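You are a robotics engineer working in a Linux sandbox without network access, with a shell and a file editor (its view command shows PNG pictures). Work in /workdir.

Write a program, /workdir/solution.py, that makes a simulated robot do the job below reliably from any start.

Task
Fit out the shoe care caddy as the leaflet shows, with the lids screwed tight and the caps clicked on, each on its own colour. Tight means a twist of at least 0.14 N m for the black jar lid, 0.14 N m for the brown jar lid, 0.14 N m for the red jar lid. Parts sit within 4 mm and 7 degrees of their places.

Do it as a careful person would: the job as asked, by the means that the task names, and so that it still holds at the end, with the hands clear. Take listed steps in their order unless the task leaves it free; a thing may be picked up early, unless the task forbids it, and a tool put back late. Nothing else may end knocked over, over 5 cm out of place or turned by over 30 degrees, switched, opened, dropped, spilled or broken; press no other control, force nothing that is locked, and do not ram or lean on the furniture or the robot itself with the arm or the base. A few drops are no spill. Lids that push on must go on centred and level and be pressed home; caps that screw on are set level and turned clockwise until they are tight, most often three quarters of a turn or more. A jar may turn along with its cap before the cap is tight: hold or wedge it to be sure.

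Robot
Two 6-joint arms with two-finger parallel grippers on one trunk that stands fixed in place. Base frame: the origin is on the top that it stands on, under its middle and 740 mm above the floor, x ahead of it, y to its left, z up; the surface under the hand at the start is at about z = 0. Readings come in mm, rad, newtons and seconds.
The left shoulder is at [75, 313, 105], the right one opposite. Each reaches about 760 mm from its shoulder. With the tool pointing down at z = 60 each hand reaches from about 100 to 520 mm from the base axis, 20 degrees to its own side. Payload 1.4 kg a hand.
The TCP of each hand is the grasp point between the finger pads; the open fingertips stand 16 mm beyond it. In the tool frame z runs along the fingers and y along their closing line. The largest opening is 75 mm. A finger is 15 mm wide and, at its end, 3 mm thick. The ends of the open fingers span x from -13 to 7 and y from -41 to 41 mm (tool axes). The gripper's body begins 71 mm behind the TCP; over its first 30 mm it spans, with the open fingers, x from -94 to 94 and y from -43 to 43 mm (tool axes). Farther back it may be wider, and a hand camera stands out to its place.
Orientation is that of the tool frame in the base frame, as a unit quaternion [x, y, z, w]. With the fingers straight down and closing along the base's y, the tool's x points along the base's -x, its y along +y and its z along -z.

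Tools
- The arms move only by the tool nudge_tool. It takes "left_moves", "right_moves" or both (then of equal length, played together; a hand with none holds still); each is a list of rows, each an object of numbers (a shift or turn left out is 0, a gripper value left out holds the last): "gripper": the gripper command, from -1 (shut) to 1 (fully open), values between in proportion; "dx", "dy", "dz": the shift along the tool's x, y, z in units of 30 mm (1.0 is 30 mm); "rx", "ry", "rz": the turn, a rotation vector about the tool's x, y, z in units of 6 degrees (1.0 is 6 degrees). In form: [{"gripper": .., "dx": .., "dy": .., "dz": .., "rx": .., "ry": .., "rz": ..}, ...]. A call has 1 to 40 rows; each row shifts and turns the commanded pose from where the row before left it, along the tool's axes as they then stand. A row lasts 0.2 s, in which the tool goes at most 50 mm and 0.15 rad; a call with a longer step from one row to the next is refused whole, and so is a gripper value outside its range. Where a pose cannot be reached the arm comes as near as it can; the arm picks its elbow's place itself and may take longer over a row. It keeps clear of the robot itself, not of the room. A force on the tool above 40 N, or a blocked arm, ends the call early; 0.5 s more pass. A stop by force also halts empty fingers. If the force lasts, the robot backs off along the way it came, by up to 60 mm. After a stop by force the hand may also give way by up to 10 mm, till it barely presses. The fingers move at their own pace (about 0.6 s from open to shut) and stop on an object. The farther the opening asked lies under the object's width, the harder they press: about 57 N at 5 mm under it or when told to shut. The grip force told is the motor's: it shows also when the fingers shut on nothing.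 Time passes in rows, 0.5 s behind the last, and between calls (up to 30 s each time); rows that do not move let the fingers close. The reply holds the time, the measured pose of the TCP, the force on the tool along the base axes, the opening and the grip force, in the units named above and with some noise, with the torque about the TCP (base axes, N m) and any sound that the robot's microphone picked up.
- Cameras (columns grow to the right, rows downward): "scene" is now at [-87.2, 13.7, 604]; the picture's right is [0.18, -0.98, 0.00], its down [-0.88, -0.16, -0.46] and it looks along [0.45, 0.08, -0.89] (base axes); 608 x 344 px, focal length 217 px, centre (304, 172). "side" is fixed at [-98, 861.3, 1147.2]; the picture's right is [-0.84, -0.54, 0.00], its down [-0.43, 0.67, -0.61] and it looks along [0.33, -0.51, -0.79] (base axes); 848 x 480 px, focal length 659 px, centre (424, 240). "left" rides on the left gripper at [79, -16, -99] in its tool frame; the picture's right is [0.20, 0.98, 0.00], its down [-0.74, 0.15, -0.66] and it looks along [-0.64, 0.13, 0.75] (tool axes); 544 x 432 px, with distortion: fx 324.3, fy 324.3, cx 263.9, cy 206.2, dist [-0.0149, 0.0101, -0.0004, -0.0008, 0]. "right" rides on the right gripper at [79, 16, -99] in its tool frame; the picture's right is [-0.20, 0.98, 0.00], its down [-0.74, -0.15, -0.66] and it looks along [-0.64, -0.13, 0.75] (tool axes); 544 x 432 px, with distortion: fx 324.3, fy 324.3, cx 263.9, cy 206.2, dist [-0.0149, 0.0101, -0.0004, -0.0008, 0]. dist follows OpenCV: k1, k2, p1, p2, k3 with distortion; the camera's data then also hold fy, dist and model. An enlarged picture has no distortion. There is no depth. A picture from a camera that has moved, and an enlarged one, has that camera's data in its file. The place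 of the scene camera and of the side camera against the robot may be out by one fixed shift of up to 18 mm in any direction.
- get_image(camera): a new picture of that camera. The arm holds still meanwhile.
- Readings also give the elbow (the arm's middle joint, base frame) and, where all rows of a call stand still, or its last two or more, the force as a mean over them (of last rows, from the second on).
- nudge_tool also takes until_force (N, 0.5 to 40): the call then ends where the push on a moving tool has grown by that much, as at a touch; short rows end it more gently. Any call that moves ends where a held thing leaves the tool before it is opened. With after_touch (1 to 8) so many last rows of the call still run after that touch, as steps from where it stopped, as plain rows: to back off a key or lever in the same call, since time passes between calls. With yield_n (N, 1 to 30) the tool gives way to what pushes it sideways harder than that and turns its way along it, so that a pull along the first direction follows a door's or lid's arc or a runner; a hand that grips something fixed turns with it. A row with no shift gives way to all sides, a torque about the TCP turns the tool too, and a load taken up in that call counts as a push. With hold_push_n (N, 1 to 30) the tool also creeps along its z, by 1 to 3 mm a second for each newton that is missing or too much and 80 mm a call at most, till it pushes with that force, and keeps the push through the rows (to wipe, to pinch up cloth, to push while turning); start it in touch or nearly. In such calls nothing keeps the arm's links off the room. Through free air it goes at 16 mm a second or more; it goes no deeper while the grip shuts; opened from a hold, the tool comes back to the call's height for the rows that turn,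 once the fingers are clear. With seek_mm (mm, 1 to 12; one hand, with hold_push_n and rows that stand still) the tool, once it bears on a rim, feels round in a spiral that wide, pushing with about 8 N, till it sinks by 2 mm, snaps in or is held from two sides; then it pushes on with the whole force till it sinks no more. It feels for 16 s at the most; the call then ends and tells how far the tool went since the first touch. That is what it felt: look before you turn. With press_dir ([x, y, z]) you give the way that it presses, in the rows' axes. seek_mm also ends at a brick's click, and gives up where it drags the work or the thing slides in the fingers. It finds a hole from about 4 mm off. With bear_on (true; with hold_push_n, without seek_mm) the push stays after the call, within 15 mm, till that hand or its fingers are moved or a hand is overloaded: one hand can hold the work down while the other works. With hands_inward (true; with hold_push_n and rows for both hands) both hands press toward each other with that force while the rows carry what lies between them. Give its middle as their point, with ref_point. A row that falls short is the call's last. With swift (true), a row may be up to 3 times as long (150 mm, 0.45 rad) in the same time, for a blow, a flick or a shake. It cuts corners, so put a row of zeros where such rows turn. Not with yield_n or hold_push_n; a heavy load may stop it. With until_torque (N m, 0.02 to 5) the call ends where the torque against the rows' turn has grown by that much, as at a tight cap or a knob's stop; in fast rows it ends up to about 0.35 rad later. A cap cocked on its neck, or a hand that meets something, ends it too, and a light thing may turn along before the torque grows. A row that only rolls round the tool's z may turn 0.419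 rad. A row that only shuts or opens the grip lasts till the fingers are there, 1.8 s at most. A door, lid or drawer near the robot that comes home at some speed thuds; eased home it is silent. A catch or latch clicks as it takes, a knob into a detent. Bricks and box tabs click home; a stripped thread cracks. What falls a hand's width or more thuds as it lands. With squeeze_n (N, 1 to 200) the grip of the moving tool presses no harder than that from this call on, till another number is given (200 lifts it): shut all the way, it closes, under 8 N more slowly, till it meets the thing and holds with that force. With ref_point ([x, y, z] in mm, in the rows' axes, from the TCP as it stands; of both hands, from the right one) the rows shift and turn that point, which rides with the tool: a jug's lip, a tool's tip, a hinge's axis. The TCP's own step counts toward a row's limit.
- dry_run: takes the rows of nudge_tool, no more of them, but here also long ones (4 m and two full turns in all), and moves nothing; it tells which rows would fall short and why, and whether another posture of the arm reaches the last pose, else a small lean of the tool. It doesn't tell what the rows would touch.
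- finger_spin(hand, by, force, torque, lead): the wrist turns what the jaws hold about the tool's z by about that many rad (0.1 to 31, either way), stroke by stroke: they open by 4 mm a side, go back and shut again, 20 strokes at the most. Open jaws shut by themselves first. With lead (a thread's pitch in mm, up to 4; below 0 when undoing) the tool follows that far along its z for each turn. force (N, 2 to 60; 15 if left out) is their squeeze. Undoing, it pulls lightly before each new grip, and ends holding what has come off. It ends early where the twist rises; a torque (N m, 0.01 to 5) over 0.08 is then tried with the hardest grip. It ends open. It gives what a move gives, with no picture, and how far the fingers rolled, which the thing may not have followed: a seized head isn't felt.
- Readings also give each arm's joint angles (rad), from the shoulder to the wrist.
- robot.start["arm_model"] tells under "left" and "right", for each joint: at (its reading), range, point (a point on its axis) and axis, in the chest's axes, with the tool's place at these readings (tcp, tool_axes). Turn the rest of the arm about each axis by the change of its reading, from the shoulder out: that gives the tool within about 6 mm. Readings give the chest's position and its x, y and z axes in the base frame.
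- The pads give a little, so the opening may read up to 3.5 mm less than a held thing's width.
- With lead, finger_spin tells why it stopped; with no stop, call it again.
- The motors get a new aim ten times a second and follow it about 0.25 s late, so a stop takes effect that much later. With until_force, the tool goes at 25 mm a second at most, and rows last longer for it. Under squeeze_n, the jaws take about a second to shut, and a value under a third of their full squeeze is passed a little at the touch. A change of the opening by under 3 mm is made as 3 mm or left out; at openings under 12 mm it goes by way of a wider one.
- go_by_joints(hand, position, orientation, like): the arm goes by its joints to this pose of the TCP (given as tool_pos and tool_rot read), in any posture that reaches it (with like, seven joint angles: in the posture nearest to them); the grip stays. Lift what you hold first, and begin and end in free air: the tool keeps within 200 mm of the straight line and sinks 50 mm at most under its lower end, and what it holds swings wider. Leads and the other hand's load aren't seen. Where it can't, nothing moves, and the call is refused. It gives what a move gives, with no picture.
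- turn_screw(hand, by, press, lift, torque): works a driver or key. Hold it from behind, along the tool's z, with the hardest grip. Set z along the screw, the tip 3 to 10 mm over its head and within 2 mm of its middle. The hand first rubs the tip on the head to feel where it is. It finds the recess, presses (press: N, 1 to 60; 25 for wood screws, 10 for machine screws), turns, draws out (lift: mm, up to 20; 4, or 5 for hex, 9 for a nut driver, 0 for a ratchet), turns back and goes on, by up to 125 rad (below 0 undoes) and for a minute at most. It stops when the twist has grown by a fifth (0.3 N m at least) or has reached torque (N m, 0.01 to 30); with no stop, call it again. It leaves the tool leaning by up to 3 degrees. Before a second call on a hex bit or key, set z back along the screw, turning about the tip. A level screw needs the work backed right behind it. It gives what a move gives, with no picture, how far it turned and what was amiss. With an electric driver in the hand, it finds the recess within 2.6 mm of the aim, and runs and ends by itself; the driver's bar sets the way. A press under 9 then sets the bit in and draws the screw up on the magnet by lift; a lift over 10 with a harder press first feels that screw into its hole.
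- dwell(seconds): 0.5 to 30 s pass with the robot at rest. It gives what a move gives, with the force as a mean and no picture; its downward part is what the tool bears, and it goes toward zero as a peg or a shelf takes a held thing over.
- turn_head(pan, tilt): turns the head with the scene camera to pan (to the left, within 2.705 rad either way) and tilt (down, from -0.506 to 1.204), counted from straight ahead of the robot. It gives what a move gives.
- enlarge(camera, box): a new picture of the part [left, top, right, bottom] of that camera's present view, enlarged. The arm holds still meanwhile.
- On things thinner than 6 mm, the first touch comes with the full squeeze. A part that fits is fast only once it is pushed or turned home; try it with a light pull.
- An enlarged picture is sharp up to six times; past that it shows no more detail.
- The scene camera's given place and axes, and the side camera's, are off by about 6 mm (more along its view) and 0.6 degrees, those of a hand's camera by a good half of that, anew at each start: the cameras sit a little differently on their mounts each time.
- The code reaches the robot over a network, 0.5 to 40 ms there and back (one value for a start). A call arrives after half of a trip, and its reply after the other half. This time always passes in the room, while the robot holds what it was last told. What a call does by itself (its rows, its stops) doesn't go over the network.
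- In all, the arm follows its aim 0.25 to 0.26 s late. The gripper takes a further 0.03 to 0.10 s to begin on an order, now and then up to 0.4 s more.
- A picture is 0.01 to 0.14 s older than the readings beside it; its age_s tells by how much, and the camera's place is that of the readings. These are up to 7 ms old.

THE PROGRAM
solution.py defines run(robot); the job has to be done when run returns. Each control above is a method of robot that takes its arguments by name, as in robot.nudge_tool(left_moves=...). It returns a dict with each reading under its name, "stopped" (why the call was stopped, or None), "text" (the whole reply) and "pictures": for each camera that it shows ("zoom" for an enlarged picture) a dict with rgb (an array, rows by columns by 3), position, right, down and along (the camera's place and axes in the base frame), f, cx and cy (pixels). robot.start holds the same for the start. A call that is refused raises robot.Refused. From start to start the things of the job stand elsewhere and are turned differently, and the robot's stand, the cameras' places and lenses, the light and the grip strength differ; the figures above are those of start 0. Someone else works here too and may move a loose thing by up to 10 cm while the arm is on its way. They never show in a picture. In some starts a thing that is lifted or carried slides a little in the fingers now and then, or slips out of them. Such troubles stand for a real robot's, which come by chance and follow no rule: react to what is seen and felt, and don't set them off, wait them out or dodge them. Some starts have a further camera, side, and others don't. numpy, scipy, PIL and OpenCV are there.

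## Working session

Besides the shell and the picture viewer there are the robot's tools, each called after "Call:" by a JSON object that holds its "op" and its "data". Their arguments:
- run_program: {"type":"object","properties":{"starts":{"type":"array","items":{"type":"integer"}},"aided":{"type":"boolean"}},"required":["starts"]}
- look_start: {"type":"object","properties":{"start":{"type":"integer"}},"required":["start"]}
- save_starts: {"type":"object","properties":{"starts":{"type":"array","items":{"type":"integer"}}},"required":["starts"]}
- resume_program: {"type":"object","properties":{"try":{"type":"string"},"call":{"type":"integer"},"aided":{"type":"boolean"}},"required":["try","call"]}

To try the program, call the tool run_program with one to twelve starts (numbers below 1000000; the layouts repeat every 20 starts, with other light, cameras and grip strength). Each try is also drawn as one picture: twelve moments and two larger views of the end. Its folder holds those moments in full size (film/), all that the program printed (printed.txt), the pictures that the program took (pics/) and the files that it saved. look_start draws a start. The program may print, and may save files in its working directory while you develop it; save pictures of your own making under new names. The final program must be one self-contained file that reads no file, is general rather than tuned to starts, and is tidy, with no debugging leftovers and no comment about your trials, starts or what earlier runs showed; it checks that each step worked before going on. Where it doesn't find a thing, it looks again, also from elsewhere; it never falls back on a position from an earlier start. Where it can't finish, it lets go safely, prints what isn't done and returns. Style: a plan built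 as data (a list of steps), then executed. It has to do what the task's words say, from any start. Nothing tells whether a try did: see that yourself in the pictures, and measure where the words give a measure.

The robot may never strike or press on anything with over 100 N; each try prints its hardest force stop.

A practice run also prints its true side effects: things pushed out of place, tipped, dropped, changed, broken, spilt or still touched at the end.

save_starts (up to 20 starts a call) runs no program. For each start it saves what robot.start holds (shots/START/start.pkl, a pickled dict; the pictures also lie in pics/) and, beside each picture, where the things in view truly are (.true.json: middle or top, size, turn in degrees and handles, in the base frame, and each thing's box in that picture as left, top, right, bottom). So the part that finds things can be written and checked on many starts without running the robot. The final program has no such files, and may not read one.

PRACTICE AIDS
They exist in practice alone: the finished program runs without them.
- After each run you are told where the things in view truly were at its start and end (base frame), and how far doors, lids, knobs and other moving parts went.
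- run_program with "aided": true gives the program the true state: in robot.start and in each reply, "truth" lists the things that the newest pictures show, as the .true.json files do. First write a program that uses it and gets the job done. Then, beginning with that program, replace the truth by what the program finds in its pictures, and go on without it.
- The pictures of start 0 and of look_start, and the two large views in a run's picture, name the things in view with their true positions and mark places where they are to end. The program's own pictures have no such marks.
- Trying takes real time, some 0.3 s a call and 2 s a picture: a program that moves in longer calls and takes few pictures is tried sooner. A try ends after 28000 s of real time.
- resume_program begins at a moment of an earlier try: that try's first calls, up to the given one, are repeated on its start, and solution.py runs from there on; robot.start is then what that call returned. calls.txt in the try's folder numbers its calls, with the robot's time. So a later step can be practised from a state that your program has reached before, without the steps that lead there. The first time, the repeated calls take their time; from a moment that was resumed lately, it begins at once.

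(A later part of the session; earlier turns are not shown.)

```bash
cd /workdir/dev; grep -n "TROUBLE\|GAVE" ../runs/047_start50/log.txt | cut -c1-200; grep -n "TROUBLE\|GAVE" ../runs/047_start49/log.txt | cut -c1-200; sed -n 887,1130p ../runs/047_start50/log.txt | grep -v "^  *fit\|^view\|^ *spot\|^ *hunt\|^ *weigh" | sed -E 's/ +/ /g; s/\[ /[/g; s/ cpu=[0-9]+ wall=[0-9]+//; s/ nudge//; s/ ff=[0-9.]+//; s/ t=[0-9.]+//' | cut -c1-200 | head -90
```

```text
889:TROUBLE brown lid the left arm fell short of its aim
917:TROUBLE brown lid the left arm fell short of its aim
958:TROUBLE brown lid the brown lid is not where it was
1007:TROUBLE brown lid the fingers missed the brown lid
1048:TROUBLE brown lid the brown lid is not where it was
1086:TROUBLE brown lid the left arm fell short of its aim
1124:TROUBLE brown lid the left arm fell short of its aim
1126:GAVE UP the brown lid could not be fitted
1275:TROUBLE red lid the red lid is not where it was
1861:TROUBLE black dauber the left arm can't reach there
1943:TROUBLE black dauber the black dauber is not as it was put
2108:TROUBLE black dauber the black dauber is not where it was
2220:TROUBLE black dauber the black dauber is not where it was
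2343:TROUBLE black dauber the black dauber can't be reached
2483:TROUBLE black dauber the black dauber is not where it was
2596:TROUBLE black dauber the black dauber is not where it was
2598:GAVE UP the black dauber could not be fitted
leg brown lid left to None costs [np.float64(8.6), np.float64(6.1)] hold [-6.67 0. 19.84] [0.64 0. -0.77]
#263 l n=20 g=64.0 tool=[172.72 -264.98 67.83] F=[0.7 -2.4 -0.6] M=[0. 0.03 -0.01] w=64.2 left hand out of reach, approached as far as the arm can: row 20 (row 20: the arm would meet the other arm; sh
TROUBLE brown lid the left arm fell short of its aim
=== checkpoint 263 trouble
#264 l n=1 tool=[172.41 -266.27 75.31] F=[-0.7 4.5 0.7] M=[-0.03 -0.01 -0.01] w=64.2 
#265 l n=36 tool=[446.22 561.83 289.74] F=[-0.7 -0.5 -1.2] M=[0.03 -0.04 -0.03] w=64.2 
#266 l n=23 tool=[25.22 688.17 229.98] F=[-0.5 2. 1.3] M=[0.01 0. 0.03] w=64.2 
leg brown lid left to None costs [np.float64(12.6), np.float64(6.1)] hold [-6.67 0. 19.84] [0.64 0. -0.77]
#277 l n=36 g=64.0 tool=[544.41 103.12 232.81] F=[0.7 -0.1 -0.2] M=[-0.02 -0.02 -0.02] w=64.2 
#278 l n=23 g=64.0 tool=[172.89 -263. 65.21] F=[0.5 -2.6 0. ] M=[-0.03 0. -0.02] w=64.2 left hand out of reach, approached as far as the arm can: row 23 (row 23: the arm would meet the other arm; shor
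TROUBLE brown lid the left arm fell short of its aim
=== checkpoint 278 trouble
#279 l n=1 tool=[174.77 -263.36 72.02] F=[-0.6 1.5 -0.5] M=[-0.02 -0.03 0. ] w=64.2 
#280 l n=36 tool=[442.49 559.72 291.59] F=[0.4 0.4 -0.9] M=[0.01 0.01 0. ] w=64.2 
#281 l n=23 tool=[28.28 691.39 229.52] F=[0.2 -2.8 -0.9] M=[0.04 0. 0. ] w=64.2 
 located brown lid flat False 0.56
leg brown lid left to brown jar costs [np.float64(7.2)] hold [-3.36 0. 22.53] [0.17 0. -0.98]
#293 l n=36 g=64.0 tool=[505.33 22.58 243.8 ] F=[2.3 -0.9 2.2] M=[0.01 0.04 0.03] w=64.2 
#294 l n=23 g=64.0 tool=[191.63 -256.01 62.79] F=[0.4 -1.9 0.1] M=[0.04 -0.02 0.01] w=64.2 
TROUBLE brown lid the brown lid is not where it was
=== checkpoint 295 trouble
#296 l n=1 tool=[190.93 -254.98 60.79] F=[0.8 -0.8 -0.1] M=[0.03 0.01 -0.01] w=64.2 
#297 l n=36 tool=[541.3 371.07 267.74] F=[-2.4 -0.8 -1.9] M=[0. -0.03 -0.02] w=64.2 
#298 l n=25 tool=[24.81 694.91 230.53] F=[0. 3.1 1.1] M=[-0.05 -0.03 0. ] w=64.2 
 located brown lid flat False 0.62
leg brown lid right to brown jar costs [np.float64(8.4)] hold [-0.58 0. 23.23] [-0.17 0. -0.98]
#310 r n=31 g=64.0 tool=[179.73 -260.67 65.1 ] F=[0.1 -0.7 -0.3] M=[-0.01 -0.01 -0.02] w=63.5 
#312 r n=1 tool=[180.87 -261.32 66.63] F=[0.2 1.3 -1.6] M=[0.04 0.02 -0.02] w=63.5 
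#313 r n=8 tool=[177.43 -284.58 36.63] F=[0.2 0.5 0.1] M=[-0.01 -0.01 -0.02] w=63.5 
#315 r n=1 tool=[178.06 -282.37 34.99] F=[-0.7 0.1 0. ] M=[-0.03 0.03 0.01] w=63.5 
#316 r n=1 {'squeeze_n': 200} g=0.0 tool=[179.81 -288.57 41.98] F=[1. -0.3 3.5] M=[-0.03 -0.01 0.02] w=0.0 
TROUBLE brown lid the fingers missed the brown lid
=== checkpoint 316 trouble
#317 r n=2 tool=[181.2 -289.6 43.1] F=[1.1 1.1 -0.3] M=[-0.01 -0.03 0.01] w=0.0 
#318 r n=32 tool=[17.78 -698.21 231.98] F=[-0.3 2.5 -1.6] M=[-0.01 0.04 0.01] w=0.0 
 located brown lid flat False 0.6
leg brown lid left to brown jar costs [np.float64(9.3)] hold [-2. 0. 23.] [0. 0. -1.]
#330 l n=36 g=64.0 tool=[497.96 6.79 235.16] F=[-1.3 -0.1 -0.5] M=[0.01 0.04 0.01] w=64.2 
#331 l n=22 g=64.0 tool=[163.3 -246.02 59.96] F=[0.3 -0.7 0.8] M=[0.05 0.02 0.02] w=64.2 
TROUBLE brown lid the brown lid is not where it was
=== checkpoint 332 trouble
#333 l n=1 tool=[163.95 -245.73 59.3 ] F=[0.4 0.2 1.2] M=[-0.01 0.01 0.02] w=64.2 
#334 l n=36 tool=[431.31 574.33 276.96] F=[2.4 1.7 1.4] M=[-0.01 -0.01 0.01] w=64.2 
#335 l n=22 tool=[22.71 691.85 227.02] F=[0.4 2.3 1.5] M=[-0.02 0. -0.03] w=64.2 
 located brown lid flat False 0.6
leg brown lid left to brown jar costs [np.float64(6.8)] hold [-3.36 0. 22.53] [0.17 0. -0.98]
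#347 l n=36 g=64.0 tool=[439.29 -65.95 207.93] F=[-2.8 3.2 -2.1] M=[-0.05 0.02 -0.06] w=64.2 
#348 l n=19 g=64.0 tool=[136.26 -249.42 88.48] F=[0.2 -1.2 -0.6] M=[0. -0.04 -0.03] w=64.2 left hand out of reach, approached as far as the arm can: row 18 (row 18: the arm would meet the other arm; s
TROUBLE brown lid the left arm fell short of its aim
=== checkpoint 348 trouble
#349 l n=3 tool=[137.07 -251.68 104.08] F=[-0.1 0.4 -0.2] M=[0. -0.01 0.01] w=64.2 
#350 l n=36 tool=[420.89 579.57 235.66] F=[-0.5 -0.6 -1.7] M=[0. -0.02 0.05] w=64.2 
#351 l n=16 tool=[26.22 695.38 229.72] F=[-0.1 -1.7 -1.6] M=[-0.01 -0.02 -0.03] w=64.2 
 located brown lid flat False 0.57
leg brown lid left to brown jar costs [np.float64(12.4)] hold [-2. 0. 23.] [0. 0. -1.]
#363 l n=36 g=64.0 tool=[437.79 -67.36 209.84] F=[0.8 -0.6 1. ] M=[0. 0.01 -0.01] w=64.2 
#364 l n=19 g=64.0 tool=[145.21 -251.46 83.83] F=[-0.4 -1.2 -0.2] M=[-0.02 0.01 0.02] w=64.2 left hand out of reach, approached as far as the arm can: row 18 (row 18: the arm would meet the other arm;
TROUBLE brown lid the left arm fell short of its aim
=== checkpoint 364 trouble
GAVE UP the brown lid could not be fitted
#365 l n=2 tool=[146.08 -253.48 97.05] F=[0. 0.9 -0.5] M=[-0.02 0.01 -0.01] w=64.2 
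#366 l n=36 tool=[443.6 554.73 246.32] F=[1.4 0.7 -0.2] M=[0.01 -0.01 -0.01] w=64.2 
#367 l n=17 tool=[27.21 694.28 223.5 ] F=[-0.3 -2.6 -1.9] M=[0.01 -0.01 -0.03] w=64.2 
```

```bash
cd /workdir/dev; sed -n 945,1050p ../runs/047_start50/log.txt | sed -E 's/ +/ /g; s/\[ /[/g; s/ cpu=[0-9]+ wall=[0-9]+//; s/ nudge//; s/ ff=[0-9.]+//; s/ t=[0-9.]+//; s/np.float64//g; s/array//g' | grep -v "^#" | cut -c1-210 | grep -i "brown\|^view.*\(left\|right\)" | head -70; cat vv.py; cat crop.py
```

```text
leg brown lid left to brown jar costs [(7.2)] hold [-3.36 0. 22.53] [0.17 0. -0.98]
 fit v114 brown lid: share 0.39 n 155 blur 8.6 d [4.95 0.17 0.44] [-0.67 2.2 0.05] chi 1.9
 fit v114 brown lid: share 0.44 n 154 blur 13.1 d [3.1 -1.68 0.42] [1.57 2.74 -0.04] chi 1.4
TROUBLE brown lid the brown lid is not where it was
 fit v121 brown lid: share 0.69 n 203 blur 5.9 d [-0.22 -0.3 0.05] [-0.04 -0.5 0.01] chi 0.4
 fit v121 brown lid: share 0.69 n 207 blur 9.3 d [-0.13 -0.33 -0.01] [-0.17 -1.08 0.02] chi 0.5
 hunt brown lid [((4.0), ([175., -287., 23.]), ([-0.27, -0.63, 0.73])), ((3.98), ([176., -287., 21.]), ([-0.22, -0.66, 0.72])), ((3.98), ([177., -288., 20.]), ([-0.11, -0.5 , 0.86])), ((3.96), ([175., -286., 23
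 weigh brown lid 0.5 [174.85 -286.59 22.41] [-0.21 -0.62 0.75] [(0.56, 221)]
 weigh brown lid 0.53 [174.41 -286.71 23. ] [-0.24 -0.61 0.76] [(0.6, 236)]
 weigh brown lid 0.59 [176.49 -289.14 17.98] [-0.08 -0.43 0.9 ] [(0.66, 250)]
 weigh brown lid 0.51 [174.46 -286.77 22.8 ] [-0.21 -0.6 0.77] [(0.58, 227)]
 weigh brown lid 0.62 [176.16 -288.59 19.47] [-0.14 -0.41 0.9 ] [(0.69, 234)]
 located brown lid flat False 0.62
leg brown lid right to brown jar costs [(8.4)] hold [-0.58 0. 23.23] [-0.17 0. -0.98]
 fit v126 brown lid: share 0.56 n 223 blur 3.5 d [-0.21 -4.88 -1.06] [1.67 -0.69 -0. ] chi 3.1
 fit v126 brown lid: share 0.54 n 223 blur 12.0 d [-0.1 -4.99 -1.05] [1.1 -1.67 0.04] chi 1.6
 fit v127 brown lid: share 0.38 n 169 blur 1.0 d [0.29 0.25 -0.04] [0.76 0.95 -0.02] chi 1.5
 fit v127 brown lid: share 0.61 n 175 blur 13.7 d [2.75 2.97 -0.1 ] [-0.02 -1.98 0.04] chi 1.7
TROUBLE brown lid the fingers missed the brown lid
 fit v134 brown lid: share 0.30 n 232 blur 0.6 d [-0.08 -0.22 0.2 ] [0.11 -0.15 0.01] chi 0.6
 fit v134 brown lid: share 0.60 n 232 blur 7.3 d [-16.49 6.49 0.2 ] [-0.63 -1.39 0.03] chi 3.1
 hunt brown lid [((3.54), ([157., -285., 19.]), ([-0.27, -0.66, 0.7 ])), ((3.48), ([157., -285., 19.]), ([-0.4 , -0.62, 0.68])), ((3.48), ([159., -287., 16.]), ([-0.14, -0.71, 0.69])), ((3.44), ([163., -292., 7
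 weigh brown lid 0.53 [156.19 -286.3 18.95] [-0.19 -0.63 0.75] [(0.6, 230)]
 weigh brown lid 0.6 [156.59 -285.76 19.42] [-0.39 -0.52 0.76] [(0.69, 203)]
 weigh brown lid 0.6 [157.41 -287.3 16.24] [-0.14 -0.68 0.72] [(0.68, 238)]
 weigh brown lid 0.56 [161.04 -291.79 7.4 ] [0.16 0.07 0.99] [(0.67, 212)]
 weigh brown lid 0.45 [161.22 -285.8 16.28] [-0.14 -0.49 0.86] [(0.61, 235)]
 located brown lid flat False 0.6
leg brown lid left to brown jar costs [(9.3)] hold [-2. 0. 23.] [0. 0. -1.]
 fit v139 brown lid: share 0.39 n 171 blur 2.9 d [0.82 -0.26 -1.18] [0.65 0.81 -0.03] chi 1.2
 fit v139 brown lid: share 0.44 n 171 blur 10.2 d [10.47 6.01 4.76] [-1.94 -0.97 -0.02] chi 3.6
TROUBLE brown lid the brown lid is not where it was
"""vv.py run views cols scale [crop] : overlay logged views (last good fit per thing, else belief)"""
from dbg import *
from survey import *
import glob
D.on=False
def shapes():
    S={n:s for n,s,*_ in FURNISHINGS}; b=Belief()
    for s in PLAN: S[s.name]=Part(b,s).shape
    return S
def rundir(r): return sorted(glob.glob(f'/workdir/runs/{r}*'),key=len)[0]
def loadview(r,n):
    p=pickle.load(open(f'{rundir(r)}/v/{n}.pkl','rb')); p['rgb']=cv2.imdecode(p['png'],1); fits=[]
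    if os.path.exists(f'{rundir(r)}/v/{n}.fits'):
        f=open(f'{rundir(r)}/v/{n}.fits','rb')
        while True:
            try: fits.append(pickle.load(f))
            except EOFError: break
    v=View(p,p['frame']); return v,p,fits
def show(r,n,scale,crop=None,raw=False):
    v,p,fits=loadview(r,n); S=shapes()
    B={k:(S[k],f) for k,f in p['things'].items()}
    for h,(f,o,_) in p['arms'].items(): B[h]=(gripper_shape(round(o)),f); S[h]=B[h][0]
    best={}
    for name,rel,sh,cnt,prior in fits:
        if cnt and sh>=best.get(name,0)-0.02: best[name]=sh; B[name]=(S[name],v.frame@rel)
    names=list(B); balance(v,list(B.values()))
    return overlay(v,list(B.values()),draw=[] if raw else [names.index(k) for k in best],scale=scale,crop=crop)
if __name__=='__main__':
    a=sys.argv; ns=eval(a[2]); crop=eval(a[5]) if len(a)>5 else None
    montage([show(a[1],abs(n),float(a[4]),crop,n<0) for n in ns],int(a[3]),labels=ns)
"""crop.py run "[views]" name [mm] [cols]: raw crops around a thing, with the overlay below"""
from vv import *
def crops(r,ns,name,mm=35,size=260):
    out=[];out2=[]
    for n in ns:
        v,p,fits=loadview(r,n); S=shapes()
        fr=p['things'].get(name); best=0
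        for nm,rel,sh,cnt,prior in fits:
            if nm==name and cnt and sh>=best-0.02: best=sh; fr=v.frame@rel
        c=apply(fr,S[name].middle); px=v.project(c); half=mm*v.f/np.linalg.norm(c-v.frame[:3,3]); k=size/2/half
        M=np.array([[k,0,size/2-k*px[0]],[0,k,size/2-k*px[1]]])
        im=cv2.warpAffine(v.rgb,M,(size,size),flags=cv2.INTER_CUBIC); out.append(im)
        B={k_:(S[k_],f) for k_,f in p['things'].items() if k_!=name}
        for h,(f,o,_) in p['arms'].items(): B[h]=(gripper_shape(round(o)),f)
        balance(v,list(B.values())); im=im.copy()
        e=expected_edges(v,S[name],fr,list(B.values()))
        if len(e[0]):
            found,q,_=find_edges(v,fr,e,2)
            for pp,ff,qq in zip(v.project(apply(fr,e[0])),found,q):
                cv2.circle(im,tuple(np.round((M@[*pp,1])*16).astype(int)),20,(0,255,0) if qq>0 and abs(ff)<1.2 else (0,160,255) if qq>0 else (255,0,255),-1,cv2.LINE_AA,4)
        out2.append(im)
    return out,out2
if __name__=='__main__':
    a=sys.argv; ns=eval(a[2]); o,o2=crops(a[1],ns,a[3],float(a[4]) if len(a)>4 else 35)
    montage(o+o2,len(ns),labels=ns+ns)
```

```bash
cd /workdir/dev; export OMP_NUM_THREADS=1; python crop.py 047_start50 "[114,121,123,126,127,139]" "brown lid" 50; grep -n "brown lid\|brown" ../runs/047_start50/log.txt | head -20 | cut -c1-200; sed -n 985,1000p ../runs/047_start50/log.txt | cut -c1-160
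```

```text
106:   fit v10 brown jar: share 0.97 n 221 blur 5.1 d [-3.54  0.57 -1.01] [ 0.06 -0.04 -0.03] chi 1.4
107:   fit v10 brown jar: share 0.97 n 221 blur 5.1 d [-0.    0.03 -0.98] [ 0.06 -0.04 -0.01] chi 1.2
108:   spot brown jar 0.72 [ 294.45 -187.42    7.02] [0. 0. 1.]
109:   fit v10 brown jar: share 0.97 n 221 blur 5.2 d [16.34 -3.38 -0.83] [ 0.05 -0.04  0.06] chi 3.1
110:   fit v10 brown jar: share 0.97 n 221 blur 5.1 d [ 0.11 -0.02 -0.98] [ 0.06 -0.04 -0.01] chi 1.2
111:   spot brown jar 0.72 [ 294.44 -187.42    7.02] [0. 0. 1.]
112:   fit v10 brown jar: share 0.97 n 221 blur 5.1 d [ 0.02  0.02 -0.98] [ 0.06 -0.04 -0.01] chi 1.2
298:   fit v11 brown lid: share 0.71 n 241 blur 5.4 d [0.73 1.04 0.28] [-1.59 -5.53 -0.07] chi 2.1
299:   fit v11 brown lid: share 0.70 n 241 blur 5.4 d [ 0.8  -0.25  0.43] [-1.66 -5.64 -0.08] chi 2.2
300:   spot brown lid 0.69 [ 181.21 -290.2     7.3 ] [0.3  0.1  0.95]
301:   fit v11 brown lid: share 0.71 n 240 blur 5.4 d [ 0.89 -0.16  0.45] [-1.73 -5.67 -0.09] chi 2.2
379:   fit v22 brown jar: share 0.96 n 214 blur 0.9 d [-0.65  0.79 -0.03] [-0.09 -0.21 -0.1 ] chi 2.1
380:   fit v22 brown jar: share 0.96 n 216 blur 7.3 d [-1.39  1.13 -0.45] [ 0.12 -0.04  0.03] chi 1.2
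381:   fit v22 brown jar: share 0.96 n 216 blur 7.4 d [ 0.02  0.06 -0.45] [ 0.13 -0.04  0.02] chi 1.1
382:   opinion brown jar [(np.float64(0.72), 0.72, array([0., 0., 1.]))]
383:   fit v22 brown jar: share 0.96 n 216 blur 7.4 d [ 0.01  0.05 -0.45] [ 0.13 -0.03  0.02] chi 1.1
589:   fit v49 brown jar: share 0.75 n 171 blur 1.2 d [-0.74 -0.4   0.8 ] [-0.07 -0.07 -0.09] chi 2.1
632:leg brown jar right to caddy costs [np.float64(8.5)] hold [-5.73  0.   32.93] [ 0.5   0.   -0.87]
636:   fit v57 brown jar: share 0.96 n 217 blur 0.7 d [ 1.25 -0.36  0.07] [0.08 0.2  0.07] chi 2.8
644:   fit v58 brown jar: share 0.86 n 206 blur 0.8 d [0.12 0.02 0.21] [-0.01  0.05 -0.01] chi 1.1
   weigh brown lid 0.62 [ 176.16 -288.59   19.47] [-0.14 -0.41  0.9 ] [(0.69, 234)]
   located brown lid flat False 0.62
view 123 #307 cam=[-77.19  -3.74 620.77] f=800 cpu=214 wall=1479
   fit v123 red lid: share 0.82 n 236 blur 0.2 d [-0.04  0.02  0.03] [ 0.03 -0.02  0.  ] chi 0.3
view 124 #308 cam=[-77.18  -3.74 620.77] f=800 cpu=214 wall=1480
   fit v124 white cap: share 0.86 n 77 blur 0.1 d [-0.01 -0.    0.05] [-0. -0.  0.] chi 0.2
view 125 #309 cam=[-77.16  -3.76 620.77] f=800 cpu=214 wall=1480
   fit v125 blue cap: share 0.91 n 114 blur 0.2 d [ 0.05 -0.03  0.03] [-0.06 -0.05  0.01] chi 0.4
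leg brown lid right to brown jar costs [np.float64(8.4)] hold [-0.58  0.   23.23] [-0.17  0.   -0.98]
#310 t=667.3 r nudge n=31  g=64.0 tool=[ 179.73 -260.67   65.1 ] F=[ 0.1 -0.7 -0.3] M=[-0.01 -0.01 -0.02] w=63.5 ff=0.1  
view 126 #311 cam=[ 161.5  -263.31  194.67] f=324 cpu=219 wall=1497
   fit v126 mat: share 0.98 n 45 blur 2.1 d [-0.49 -0.47 -0.01] [-0.08  0.05  0.02] chi 0.5
   fit v126 brown lid: share 0.56 n 223 blur 3.5 d [-0.21 -4.88 -1.06] [ 1.67 -0.69 -0.  ] chi 3.1
   fit v126 brown lid: share 0.54 n 223 blur 12.0 d [-0.1  -4.99 -1.05] [ 1.1  -1.67  0.04] chi 1.6
#312 t=668.4 r nudge n=1   tool=[ 180.87 -261.32   66.63] F=[ 0.2  1.3 -1.6] M=[ 0.04  0.02 -0.02] w=63.5 ff=0.1  
#313 t=670.6 r nudge n=8   tool=[ 177.43 -284.58   36.63] F=[0.2 0.5 0.1] M=[-0.01 -0.01 -0.02] w=63.5 ff=0.0  
```

View /workdir/pics/m.png

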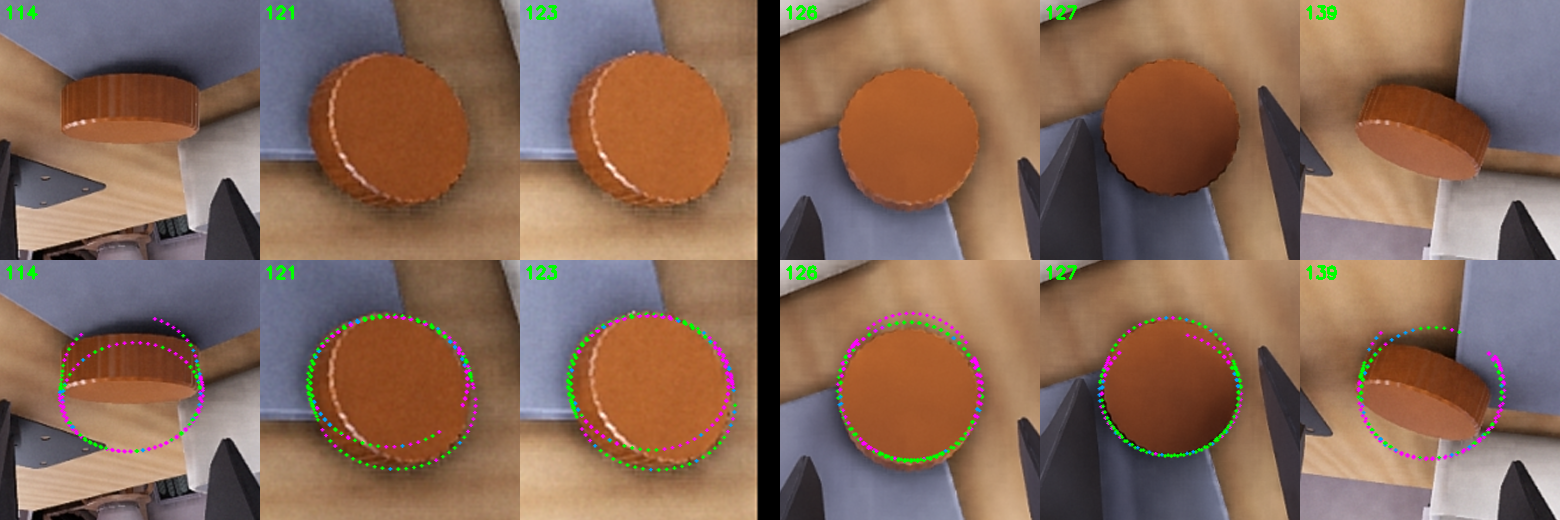

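```bash
cd /workdir/dev; export OMP_NUM_THREADS=1; sed -n 1815,1945p ../runs/047_start49/log.txt | sed -E 's/ +/ /g; s/\[ /[/g; s/ cpu=[0-9]+ wall=[0-9]+//; s/ nudge//; s/ ff=[0-9.]+//; s/ t=[0-9.]+//; s/np.float64//g; s/array//g; s/ chi [0-9.]+//' | grep -v "fit v[0-9]* \(caddy\|rack\|mat\|blue\|white\|red\|brown\)" | cut -c1-190 | head -90
```

```text
rel [-1.04 -0.98 28.04 -0.35 -0.15 -0.08] sd [0.35 0.22 0.37]
#698 r n=3 tool=[220.38 2.7 127.86] F=[1.2 0.9 1.3] M=[-0.04 -0.01 -0.01] w=28.9 
#699 r n=6 tool=[221.26 2.82 119.78] F=[0.3 0.9 -0.2] M=[0.01 -0.01 -0.03] w=28.9 
lower 12.0 [-0.04 -0.48 12.6 -0.13 -0.2 -0.04]
#700 r n=5 tool=[221.62 2.84 112.8 ] F=[-0.4 -1.1 0.6] M=[-0.08 0.01 -0.02] w=28.9 
lower 4.5 [0.31 -0.68 5.63 -0.13 -0.2 -0.04]
#701 r n=5 tool=[221.26 2.68 106.78] F=[1. -0.6 7.8] M=[0. -0.02 -0.01] w=28.9 
lower -3.0 [0.08 -0.52 -0.38 -0.06 -0.46 0.01]
#702 r n=2 tool=[221.35 2.71 107.79] F=[-1.8 0. -1.6] M=[-0.03 -0.01 0.02] w=28.9 
lower 0 [0.15 -0.55 0.63 -0.07 -0.46 0.01]
#703 r n=2 tool=[222.31 2.09 104.87] F=[-2. -0.3 14.4] M=[0.14 0.03 0.04] w=28.9 heard: snap
#704 r n=2 tool=[221.14 3.34 107.47] F=[-0.9 -1.4 -0.5] M=[0.02 0.01 0.01] w=28.9 
#705 r n=1 g=36.8 tool=[221.56 3.14 107.26] F=[-0.7 -1. -1.4] M=[0.02 0.01 0.01] w=37.1 
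#706 r n=8 tool=[215.73 -7.02 144.85] F=[0.4 -0.2 -1.2] M=[0.02 0.01 0.01] w=37.1 
view 210 #707 cam=[150.69 -82.84 210.49] f=324
view 211 #708 cam=[-71.61 -15.01 624.53] f=900
seated blue cap [0.12 0.13 0.09 -0.04 -0.1 0. ] [(0.83, 93), (0.09, 13)] [219.0, 3.0, 55.0] y-59 t0
=== checkpoint 708 done blue cap
leg black dauber left to caddy costs [(6.9)] hold [-4.62 0. 102.83] [0.34 0. -0.94]
#709 r n=29 tool=[18.62 -712.6 235.12] F=[0.4 2.3 -1.7] M=[-0.01 0.03 0.03] w=37.1 
#710 l n=12 g=37.0 tool=[248.89 465.12 149.5 ] F=[0.9 1.4 1.2] M=[0. -0.02 -0.01] w=36.7 
view 212 #711 cam=[196.92 376.63 214.89] f=324
 fit v212 black dauber: share 0.64 n 119 blur 1.8 d [-1.55 -0.64 0.19] [-0.86 -0.03 -0.06]
 fit v212 black dauber: share 0.67 n 118 blur 4.9 d [-1.76 -1.16 -0.11] [-1.42 -0. -0.02]
#712 l n=8 tool=[260.56 475.94 111.12] F=[-0.9 -0.4 0.8] M=[0.01 0.01 0.03] w=36.7 
view 213 #713 cam=[209.4 387.49 177.2 ] f=324
 fit v213 black dauber: share 0.50 n 117 blur 0.8 d [-0.52 -0.28 -0.11] [-0.11 0.15 -0.03]
 fit v213 black dauber: share 0.53 n 118 blur 5.4 d [-0.78 -0.47 -0.03] [-0.29 0.36 -0. ]
#714 l n=1 tool=[259.72 476.59 110.79] F=[-0.9 -0.7 -0.4] M=[0.02 0.02 0.04] w=36.7 
#715 l n=1 {'squeeze_n': 200} g=0.0 tool=[259.33 477.05 110.69] F=[0.5 -1.6 0.7] M=[-0.01 0.01 0.01] w=24.2 
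#716 l n=8 tool=[259.25 477.46 145.35] F=[0.1 -2.1 -0.2] M=[0.05 -0.03 0.02] w=24.2 
view 214 #717 cam=[207.88 389.28 211.63] f=324
 fit v214 black dauber: share 0.49 n 139 blur 2.2 d [-2.35 0.24 0.65] [0.01 1.16 -0. ]
 fit v214 black dauber: share 0.77 n 139 blur 6.7 d [-20.33 14.09 -0.65] [7.17 10.3 0.03]
TROUBLE black dauber the left arm can't reach there
=== checkpoint 717 trouble
#718 l n=1 tool=[259.24 477.48 145.34] F=[-1. -0.5 -1.6] M=[-0.03 0.02 -0.02] w=24.2 
#719 l n=19 tool=[30.05 690.79 233.01] F=[0.2 1.9 1.6] M=[-0.03 -0.02 0.04] w=24.2 
view 215 #720 cam=[-71.63 -15.03 624.53] f=208
view 216 #721 cam=[-71.63 -15.03 624.53] f=600
view 217 #722 cam=[-71.63 -15.03 624.53] f=600
view 218 #723 cam=[-71.62 -15.02 624.54] f=600
#724 l n=15 tool=[258.8 473.12 197.16] F=[-0.6 -0.6 -1.5] M=[-0.04 0.01 -0.04] w=24.2 
view 219 #725 cam=[228.58 391.98 282.67] f=324
 fit v219 black dauber: share 0.52 n 139 blur 1.3 d [2.13 -2.4 0.54] [-1.23 -1.06 -0.02]
 fit v219 black dauber: share 0.79 n 140 blur 6.0 d [14.95 -9.27 4.98] [-5.12 -8.36 -0.54]
#726 l n=10 tool=[257.87 472.7 150.21] F=[0.7 0.7 0.2] M=[-0.01 0.03 -0.01] w=24.2 
view 220 #727 cam=[224.27 379.84 221.3 ] f=324
view 221 #728 cam=[-71.63 -15.08 624.54] f=1000
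 fit v220 black dauber: share 0.71 n 139 blur 0.6 d [1.01 -0.44 0.71] [0.03 -0.05 -0.25]
 fit v221 black dauber: share 0.52 n 85 blur 0.7 d [-1.3 0.11 -0.51] [0.25 0.37 -0. ]
 fit v221 black dauber: share 0.60 n 77 blur 4.7 d [5.35 -7.16 -1.3 ] [-4.24 -3.57 0.21]
 fit v220 black dauber: share 0.74 n 139 blur 6.2 d [4.91 -2.99 -1.31] [-2.01 -3.13 -0.07]
 fit v221 black dauber: share 0.60 n 78 blur 4.7 d [7.14 -7.77 0.1 ] [-4.3 -3.86 -0.02]
 fit v220 black dauber: share 0.75 n 138 blur 1.6 d [-2.37 4.8 -0.58] [2.38 0.94 -0.05]
 fit v221 black dauber: share 0.58 n 77 blur 1.2 d [0.04 -0.06 -0.02] [-0.03 -0.01 -0. ]
 fit v220 black dauber: share 0.72 n 139 blur 1.6 d [2.63 -1.44 -0.1 ] [-0.74 -1.32 -0.12]
 fit v221 black dauber: share 0.58 n 76 blur 1.2 d [0.53 -0.8 -0.08] [-0.44 -0.24 -0.02]
 swing black dauber 6 [0.75 0.58] [0.03 0.01]
rel [0.35 -1.29 39.19 0.11 -0.21 -0.17] sd [0.54 0.47 0.73]
#729 l n=3 tool=[259.13 473.46 143.82] F=[0.4 -1. 0. ] M=[-0.02 -0.02 -0.02] w=24.2 
#730 l n=6 tool=[259.32 473.25 138.37] F=[-1.2 0.2 11.5] M=[-0.07 0.1 -0.03] w=24.2 
lower 23.6 [-0.52 1.04 27.79 0.36 0.37 -0.15]
#731 l n=6 tool=[267.61 485.64 134.17] F=[-0.9 1.3 17.8] M=[-0.23 0.17 -0.02] w=23.8 
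lower 14.7 [-16.35 16.01 24.32 2.77 3.37 0.16]
#732 l n=8 tool=[258.32 473.85 147.81] F=[0.2 0.2 -1.1] M=[0.02 0. -0.01] w=23.8 
view 222 #733 cam=[225.93 380.12 218.3 ] f=324
view 223 #734 cam=[-71.62 -15.06 624.56] f=1000
 fit v222 black dauber: share 0.39 n 144 blur 1.2 d [0.33 -2.96 -0.05] [-1.62 -0.14 0.14]
 fit v222 black dauber: share 0.70 n 142 blur 6.3 d [18.85 -17.3 5.59] [-8.73 -9.3 -0.12]
 fit v223 black dauber: share 0.62 n 74 blur 1.1 d [2.84 -0.44 -0.19] [-0.27 -1.44 0.05]
 fit v223 black dauber: share 0.74 n 68 blur 4.9 d [21.83 -20.3 4.9 ] [-11.66 -12.48 0.1 ]
 fit v222 black dauber: share 0.66 n 142 blur 6.3 d [17.24 -17.22 5.19] [-8.82 -8.44 0.07]
 fit v223 black dauber: share 0.63 n 86 blur 4.7 d [-7.56 8.28 -0.07] [4.97 4.37 0.03]
 fit v222 black dauber: share 0.66 n 139 blur 1.6 d [0.29 -0.18 0.05] [-0.05 -0.08 -0.03]
 fit v223 black dauber: share 0.65 n 69 blur 1.2 d [2.51 -3.55 -0.43] [-2.28 -1.84 0.08]
 fit v222 black dauber: share 0.24 n 137 blur 1.8 d [-0.34 0.01 -0.7 ] [-0.04 0.16 -0.01]
 fit v223 black dauber: share 0.62 n 86 blur 1.4 d [0.94 -0.98 -0.19] [-0.57 -0.57 0.02]
 fit v222 black dauber: share 0.44 n 144 blur 1.9 d [5.68 -8.31 1.69] [-4.75 -3.2 0.2 ]
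 fit v223 black dauber: share 0.66 n 78 blur 1.3 d [-0.16 0.39 -0.23] [0.22 0.02 0.02]
 swing black dauber 12 [0.66 0.65] [0.22 -0.01]
rel [1.16 -1.47 37.01 -0.66 -0.92 0.31] sd [1.26 1.31 0.79]
#735 l n=3 tool=[259.29 472.8 142.82] F=[0.8 -0.2 0.6] M=[0.01 0.02 -0.02] w=23.8 
#736 l n=6 tool=[259.2 473.15 134.39] F=[0.1 -0.8 -0.1] M=[-0.01 0.01 0.02] w=23.8 
lower 23.6 [0.42 -0.26 23.68 -0.24 -0.13 0.11]
#737 l n=6 tool=[259.92 472.73 126.08] F=[-0.7 -1.2 0.6] M=[-0.01 -0.03 0.01] w=23.8 
lower 14.7 [1.08 0.59 15.37 -0.1 -0.18 -0.01]
#738 l n=6 tool=[259.65 472.48 116.61] F=[0.3 1.4 -0.7] M=[0.01 0.02 -0.01] w=23.8 
lower 5.9 [1.35 0.06 5.89 -0.21 -0.23 0.09]
#739 l n=6 tool=[259.67 472.34 107.62] F=[0.8 1.2 0.6] M=[0.02 0.03 -0.02] w=23.8 
```

```bash
cd /workdir/dev; cat parts.py | sed -n 1,200p
```

```text
from belief import *

# ------------------------------------------------------------------- parts

PAD = np.array([-2.0, 0.0, 8.0])  # the middle of the finger pads, in the tool's frame
LYING = [turn @ rot("x", np.pi / 2) for turn in headings(range(0, 360, 15))]


@dataclass(frozen=True)
class Kind:
    build: object  # makes the shape
    width: float  # between the fingers
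    spots: tuple  # (x, z) where the pads may take it, the best first
    depth: float  # how far it goes into or onto its seat
    spares: tuple = ()  # (x, z, width) where they may take it when it has fallen
    edges: tuple = ()  # (x, z, width, slant) where they may take a plate from edge to edge

    @property
    def round(self):
        return not self.edges


DIVIDER = Kind(divider_shape, 6.0, ((28, 29), (45, 29), (-15, 29), (-45, 29)), 42.0,
               edges=((25, 21, 42, 0), (-25, 21, 42, 0), (65, 21, 42, 0), (-65, 21, 42, 0)))
PANEL = Kind(panel_shape, 6.0, ((0, 104), (62, 84), (-62, 84), (85, 58), (-85, 58)), 42.0,
             spares=((0, 20, 6), (120, 21, 6), (-120, 21, 6)),
             edges=((0, 106, 20, 0), (25, 106, 20, 0), (-25, 106, 20, 0), (125, 21, 42, 0), (-125, 21, 42, 0)))
HORN = Kind(horn_shape, 4.0, ((0, 90),), 28.3, spares=((0, 15, 4), (0, 45, 4)), edges=((0, 30, 22, 90), (0, 12, 22, 90)))
JAR = Kind(jar_shape, 50.0, ((0, 27),), 9.6, spares=((0, 12, 50),))
LID = Kind(lid_shape, 52.0, ((0, 10.5), (0, 12.5), (0, 15)), 8.0, spares=((0, 4.5, 52), (0, 1, 52)))
BOTTLE = Kind(bottle_shape, 30.0, ((0, 60), (0, 45)), 17.6, spares=((0, 25, 30), (0, 10, 30)))
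CAP = Kind(cap_shape, 29.8, ((0, 14), (0, 17)), 18.0, spares=((0, 9, 29.8), (0, 4, 29.8)))
DAUBER = Kind(dauber_shape, 25.0, ((0, 96),), 29.6, spares=((0, 55, 15.3), (0, 35, 15.3), (0, 12, 15.3), (0, 104, 25)))


@dataclass
class Pinch:
    """A place on a part where the fingers can take it."""
    frame: np.ndarray  # at the middle of the pads, with y along their closing line
    width: float
    usual: bool  # fit for putting the part in its place
    shallow: bool = False  # only the fingertips get hold


def pinches(kind):
    return ([Pinch(pose([x, 0, z]), kind.width, True) for x, z in kind.spots]
            + [Pinch(pose([x, 0, z]), width, False) for x, z, width in kind.spares]
            + [Pinch(pose([x, 8.5 - kind.width / 2, z], rot("y", deg(slant + flip)) @ rot("x", -np.pi / 2)), width, False, True)
               for x, z, width, slant in kind.edges for flip in (0, 180)])


@dataclass(frozen=True)
class Step:
    """One line of the leaflet: a part, what it goes on, and where on that."""
    name: str
    kind: Kind
    colour: str
    base: str
    seat: tuple  # x, y, z and turn (degrees) in the base's frame
    action: str = "insert"
    racked: tuple = None  # x and y of its holder on the rack


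PLAN = [
    Step("first divider", DIVIDER, None, "caddy", (-47.5, 0, FLOOR, 90), racked=(0, -55)),
    Step("second divider", DIVIDER, None, "caddy", (47.5, 0, FLOOR, 90), racked=(0, -110)),
    Step("handle panel", PANEL, None, "caddy", (0, 0, FLOOR, 0), racked=(0, 0)),
    Step("black jar", JAR, "black", "caddy", (-95, -45, FLOOR, 0)),
    Step("brown jar", JAR, "brown", "caddy", (0, -45, FLOOR, 0)),
    Step("red jar", JAR, "red", "caddy", (95, -45, FLOOR, 0)),
    Step("black lid", LID, "black", "black jar", (0, 0, 38, 0), "screw"),
    Step("brown lid", LID, "brown", "brown jar", (0, 0, 38, 0), "screw"),
    Step("red lid", LID, "red", "red jar", (0, 0, 38, 0), "screw"),
    Step("white bottle", BOTTLE, "white", "caddy", (-76, 49, FLOOR, 0)),
    Step("blue bottle", BOTTLE, "blue", "caddy", (114, 49, FLOOR, 0)),
    Step("white cap", CAP, "white", "white bottle", (0, 0, 76, 0), "click"),
    Step("blue cap", CAP, "blue", "blue bottle", (0, 0, 76, 0), "click"),
    Step("black dauber", DAUBER, "black", "caddy", (-117, 49, FLOOR, 0), racked=(-35, -177)),
    Step("brown dauber", DAUBER, "brown", "caddy", (-22, 49, FLOOR, 0), racked=(35, -177)),
    Step("red dauber", DAUBER, "red", "caddy", (73, 49, FLOOR, 0), racked=(-105, -177)),
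    Step("shoe horn", HORN, None, "caddy", (20, 49, FLOOR, 0), racked=(100, -177)),
]


class Part(Thing):
    finest = 2.2

    def __init__(self, belief, step):
        kind = step.kind
        super().__init__(belief, step.name, kind.build(PAINT[step.colour]) if step.colour else kind.build())
        self.step, self.kind, self.pinches = step, kind, pinches(kind)
        self.guesses = [(0.0, np.eye(4))]  # poses from its own that a view left open, with their scores
        self.shunned = []  # the arms and tool poses with which something went wrong
        self.turned = 0.0  # how far it has been screwed on
        self.fast = False  # clicked on or on its thread, so that it must not be pulled
        self.seat = pose(step.seat[:3], rot("z", deg(step.seat[3])))
        self.end_for_end = pose(self.shape.high[2] * UP, rot("x", np.pi))
        sides = np.vstack([self.shape.edges(np.array(eye))[0] for eye in ((FAR, 0, 0), (0, FAR, 0))])
        self.skin = sides[np.unique((sides // 7).astype(int), axis=0, return_index=True)[1]]

    def spread(self, shift, turn):
        """As spread_of; a round part's turn about its own axis is of no interest."""
        return spread_of(shift, np.broadcast_to(turn, 3) * [1, 1, 0.01 if self.kind.round else 1])

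    def pinch(self, hold):
        """The pinch that a pose in the hand comes nearest to."""
        point, line = apply(inv(hold), PAD), hold[1, :3] * (not self.kind.round)
        return min(self.pinches, key=lambda p: np.linalg.norm(p.frame[:3, 3] - point) - 200 * abs(p.frame[:3, 1] @ line))

    def fills(self, arm):
        """Whether a hand's shut fingers stand so far apart that they can be holding the part."""
        width = self.pinch(inv(arm.frame) @ self.frame).width
        return 0.85 * width - 1.5 < arm.opening < width + 3

    def tilt_between(self, a, b):
        """The angle between two of its poses, but for a round part's turn about its own axis."""
        return np.arccos(np.clip(a[:3, 2] @ b[:3, 2], -1, 1)) if self.kind.round else gap(a, b)[1]

    def differs(self, a, b):
        return gap(a, b)[0] > 10 or self.tilt_between(a, b) > deg(6)

    def resting(self, xy, axes, level):
        """The pose with these axes whose middle is over xy and that touches the level."""
        lowest = (np.vstack(self.shape.corners) @ axes[2]).min()
        return pose([*(xy - (axes @ self.shape.middle)[:2]), level - lowest], axes)

    def attitudes(self):
        """The ways it can stand or lie on a flat top, and how likely each is."""
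        if not self.kind.round:
            return [(LYING, 1.0), (headings(range(0, 180, 15)), 0.9)]
        return [([np.eye(3)], 1.0), (LYING, 0.5 if self.kind is LID else 0.95), ([rot("x", np.pi)], 0.7)]

    def balls(self, frame):
        """Its skin in this pose, as balls of no size."""
        return np.c_[apply(frame, self.skin), np.zeros(len(self.skin))]
```

```bash
cd /workdir/dev; export OMP_NUM_THREADS=1; python crop.py 047_start49 "[212,213,214,219,220,221]" "black dauber" 75; sed -n 1945,1965p ../runs/047_start49/log.txt | cut -c1-200; sed -n 1936,1944p ../runs/047_start49/log.txt | cut -c1-200; grep -n "def dauber_shape" -A14 models.py; grep -n "def rack_shape" -A32 models.py
```

```text
#745 t=1429.6 l nudge n=1   tool=[256.1  461.53 147.81] F=[-0.2 -0.5 -0.2] M=[ 0.01 -0.01  0.  ] w=32.0 ff=0.0  
#746 t=1433.1 l nudge n=14   tool=[ 28.33 689.86 233.31] F=[-0.1 -1.5 -2. ] M=[ 0.   -0.01 -0.01] w=32.0 ff=0.0  
view 226 #747 cam=[-71.67 -15.08 624.55] f=208 cpu=441 wall=3011
view 227 #748 cam=[-71.67 -15.08 624.55] f=600 cpu=441 wall=3011
   fit v227 caddy: share 0.80 n 1567 blur 1.9 d [-0.02 -0.06 -0.02] [ 0.   -0.01 -0.01] chi 0.4
view 228 #749 cam=[-71.67 -15.08 624.55] f=600 cpu=442 wall=3014
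   fit v228 rack: share 0.79 n 814 blur 0.1 d [-0.04  0.05  0.05] [ 0.03 -0.02  0.  ] chi 0.9
view 229 #750 cam=[-71.66 -15.08 624.56] f=600 cpu=442 wall=3015
   fit v229 mat: share 0.90 n 258 blur 0.1 d [ 0.03 -0.02  0.03] [-0. -0.  0.] chi 0.8
view 230 #751 cam=[-71.67 -15.09 624.56] f=800 cpu=442 wall=3016
   fit v230 black dauber: share 0.27 n 112 blur 2.8 d [ 0.56 -0.79 -0.99] [1.11 1.81 0.  ] chi 2.3
   fit v230 black dauber: share 0.36 n 138 blur 8.3 d [14.77 -9.85 -0.99] [-0.    1.65  0.  ] chi 3.4
missing black dauber [424.0, 105.0, 31.0] y85 t0 [424.0, 105.0, 50.0] y35 t0
view 231 #752 cam=[-71.67 -15.09 624.56] f=600 cpu=442 wall=3017
   fit v231 rack: share 0.78 n 832 blur 0.1 d [ 0.04 -0.    0.14] [ 0.03 -0.01  0.  ] chi 0.9
   hunt black dauber [(np.float64(1.98), array([ 79., 251.,  34.]), array([-0.76, -0.42,  0.49])), (np.float64(1.98), array([ 84., 261.,   8.]), array([-0.95,  0.28,  0.11])), (np.float64(1.98), array
view 232 #753 cam=[-71.66 -15.08 624.56] f=750 cpu=444 wall=3023
   fit v232 caddy: share 0.86 n 253 blur 0.3 d [-0.03  0.04  0.  ] [0. 0. 0.] chi 0.3
   hunt black dauber [(np.float64(2.41), array([ 59., 252.,  27.]), array([-0.9 ,  0.16,  0.4 ])), (np.float64(2.4), array([ 59., 258.,  15.]), array([-0.92, -0.31,  0.23]))]
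   weigh black dauber 0.11 [ 56.19 249.22  24.3 ] [-0.91  0.17  0.38] [(0.22, 141)]
   weigh black dauber 0.09 [ 58.71 255.45  13.87] [-0.92 -0.29  0.27] [(0.2, 143)]
   fit v224 rack: share 0.60 n 316 blur 10.4 d [ 0.39 -0.82  0.22] [ 0.1  -0.06 -0.37] chi 0.7
   fit v224 black dauber: share 0.19 n 116 blur 1.8 d [-0.02  0.02  0.03] [ 0.27 -0.23 -0.  ] chi 0.7
   fit v224 black dauber: share 0.31 n 111 blur 5.0 d [ 1.    0.56 -0.11] [1.61 1.37 0.01] chi 1.7
   fit v225 rack: share 0.80 n 491 blur 0.1 d [ 0.15 -0.13  0.09] [-0.04  0.01  0.02] chi 1.3
   fit v225 black dauber: share 0.19 n 101 blur 1.3 d [ 0.08 -0.05 -0.06] [0.08 0.24 0.  ] chi 0.6
   fit v225 black dauber: share 0.24 n 101 blur 3.8 d [ 0.72  0.05 -0.08] [1.44 1.44 0.  ] chi 1.5
seated black dauber [0. 0. 0. 0. 0. 0.] [(0.19, 116), (0.19, 101)] [424.0, 105.0, 31.0] y85 t0 [424.0, 105.0, 50.0] y35 t0
TROUBLE black dauber the black dauber is not as it was put
=== checkpoint 744 trouble
99:def dauber_shape(paint):
100-    return turned((0, 7.65, 0, 82.2, paint), (0, 12, 82.2, 94.2, paint), (0, 12.3, 94.2, 112, BRISTLE), glossy=True)
101-
102-
103-def jar_shape(paint):
104-    return turned((0, 22, 0, 0.8, ANY), (0, 25, 0.8, 8, paint), (0, 25, 8, 28, ANY), (0, 25, 28, 33.2, (paint[1], paint[1])),
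105-                  (19.3, 22.2, 33.2, 46, PAINT["white"]), (0, 19.3, 33.2, 46, paint))
106-
107-
108-def lid_shape(paint):
109-    side = (paint[1], paint[1])
110-    return turned((22.8, 26, 0, 13, side), (0, 26, 13, 14.3, side), (0, 25.05, 14.3, 15, paint), glossy=True)
111-
112-
113-def bottle_shape(paint):
43:def rack_shape():
44-    blocks = [(box(-145, 145, -215, 24.5, 0, MAT_TOP), FELT), *socket(100, -177, MAT_TOP, 36.3, HOLDER)]
45-    blocks += [(box(s * 64.4, s * 80, y + t * 3.5, y + t * 8.1, MAT_TOP, 21.6), CHOCK)
46-               for s in BOTH for t in BOTH for y in (0, -55, -110)]
47-    return Shape(blocks, [(x, -177, 9.9, 12.2, MAT_TOP, 38.2, HOLDER) for x in (35, -35, -105)])
48-
49-
50-def mat_shape():
51-    return Shape([(box(-120.5, 120.5, -120, 120, 0, MAT_TOP), FELT)], step=5)
52-
53-
54-def tub_shape(a, b, height, cloth_height, cloth):
55-    levels = ((7, 0), (0, height))
56-    walls = [[(t * (a - c), s * (b - c - w), z) for t in BOTH for c, z in levels for w in (0, 6)] for s in BOTH]
57-    walls += [[(s * (a - c - w), t * (b - c - 6), z) for t in BOTH for c, z in levels for w in (0, 6)] for s in BOTH]
58-    heap = box(35 - a, a - 35, 20 - b, b - 20, 0, cloth_height)
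59-    return Shape([(wall, TUB) for wall in walls], step=5,
60-                 vague=[(heap, (cloth, cloth)), (box(7 - a, a - 7, 7 - b, b - 7, 0, 4), (TUB[1], TUB[1]))])
61-
62-
63-def leaflet_shape():
64-    foot, rest = ([(0.553 * z + d, y, z) for z in span for y in (-212, 212) for d in (0, 4)]
65-                  for span in ((0, 130), (130, 266)))
66-    return Shape([(foot, PAPER)], step=5, vague=[(rest, ANY)])
67-
68-
69-def divider_shape():
70-    blocks = [box(-86, -3.7, -3, 3, 0, 42), box(3.7, 86, -3, 3, 0, 42), box(-3.7, 3.7, -3, 3, 0, 21)]
71-    return Shape([(block, BEECH) for block in blocks], step=3, glossy=True)
72-
73-
74-def mirrored(outline):
75-    return [(s * x, z) for x, z in outline for s in BOTH]
```

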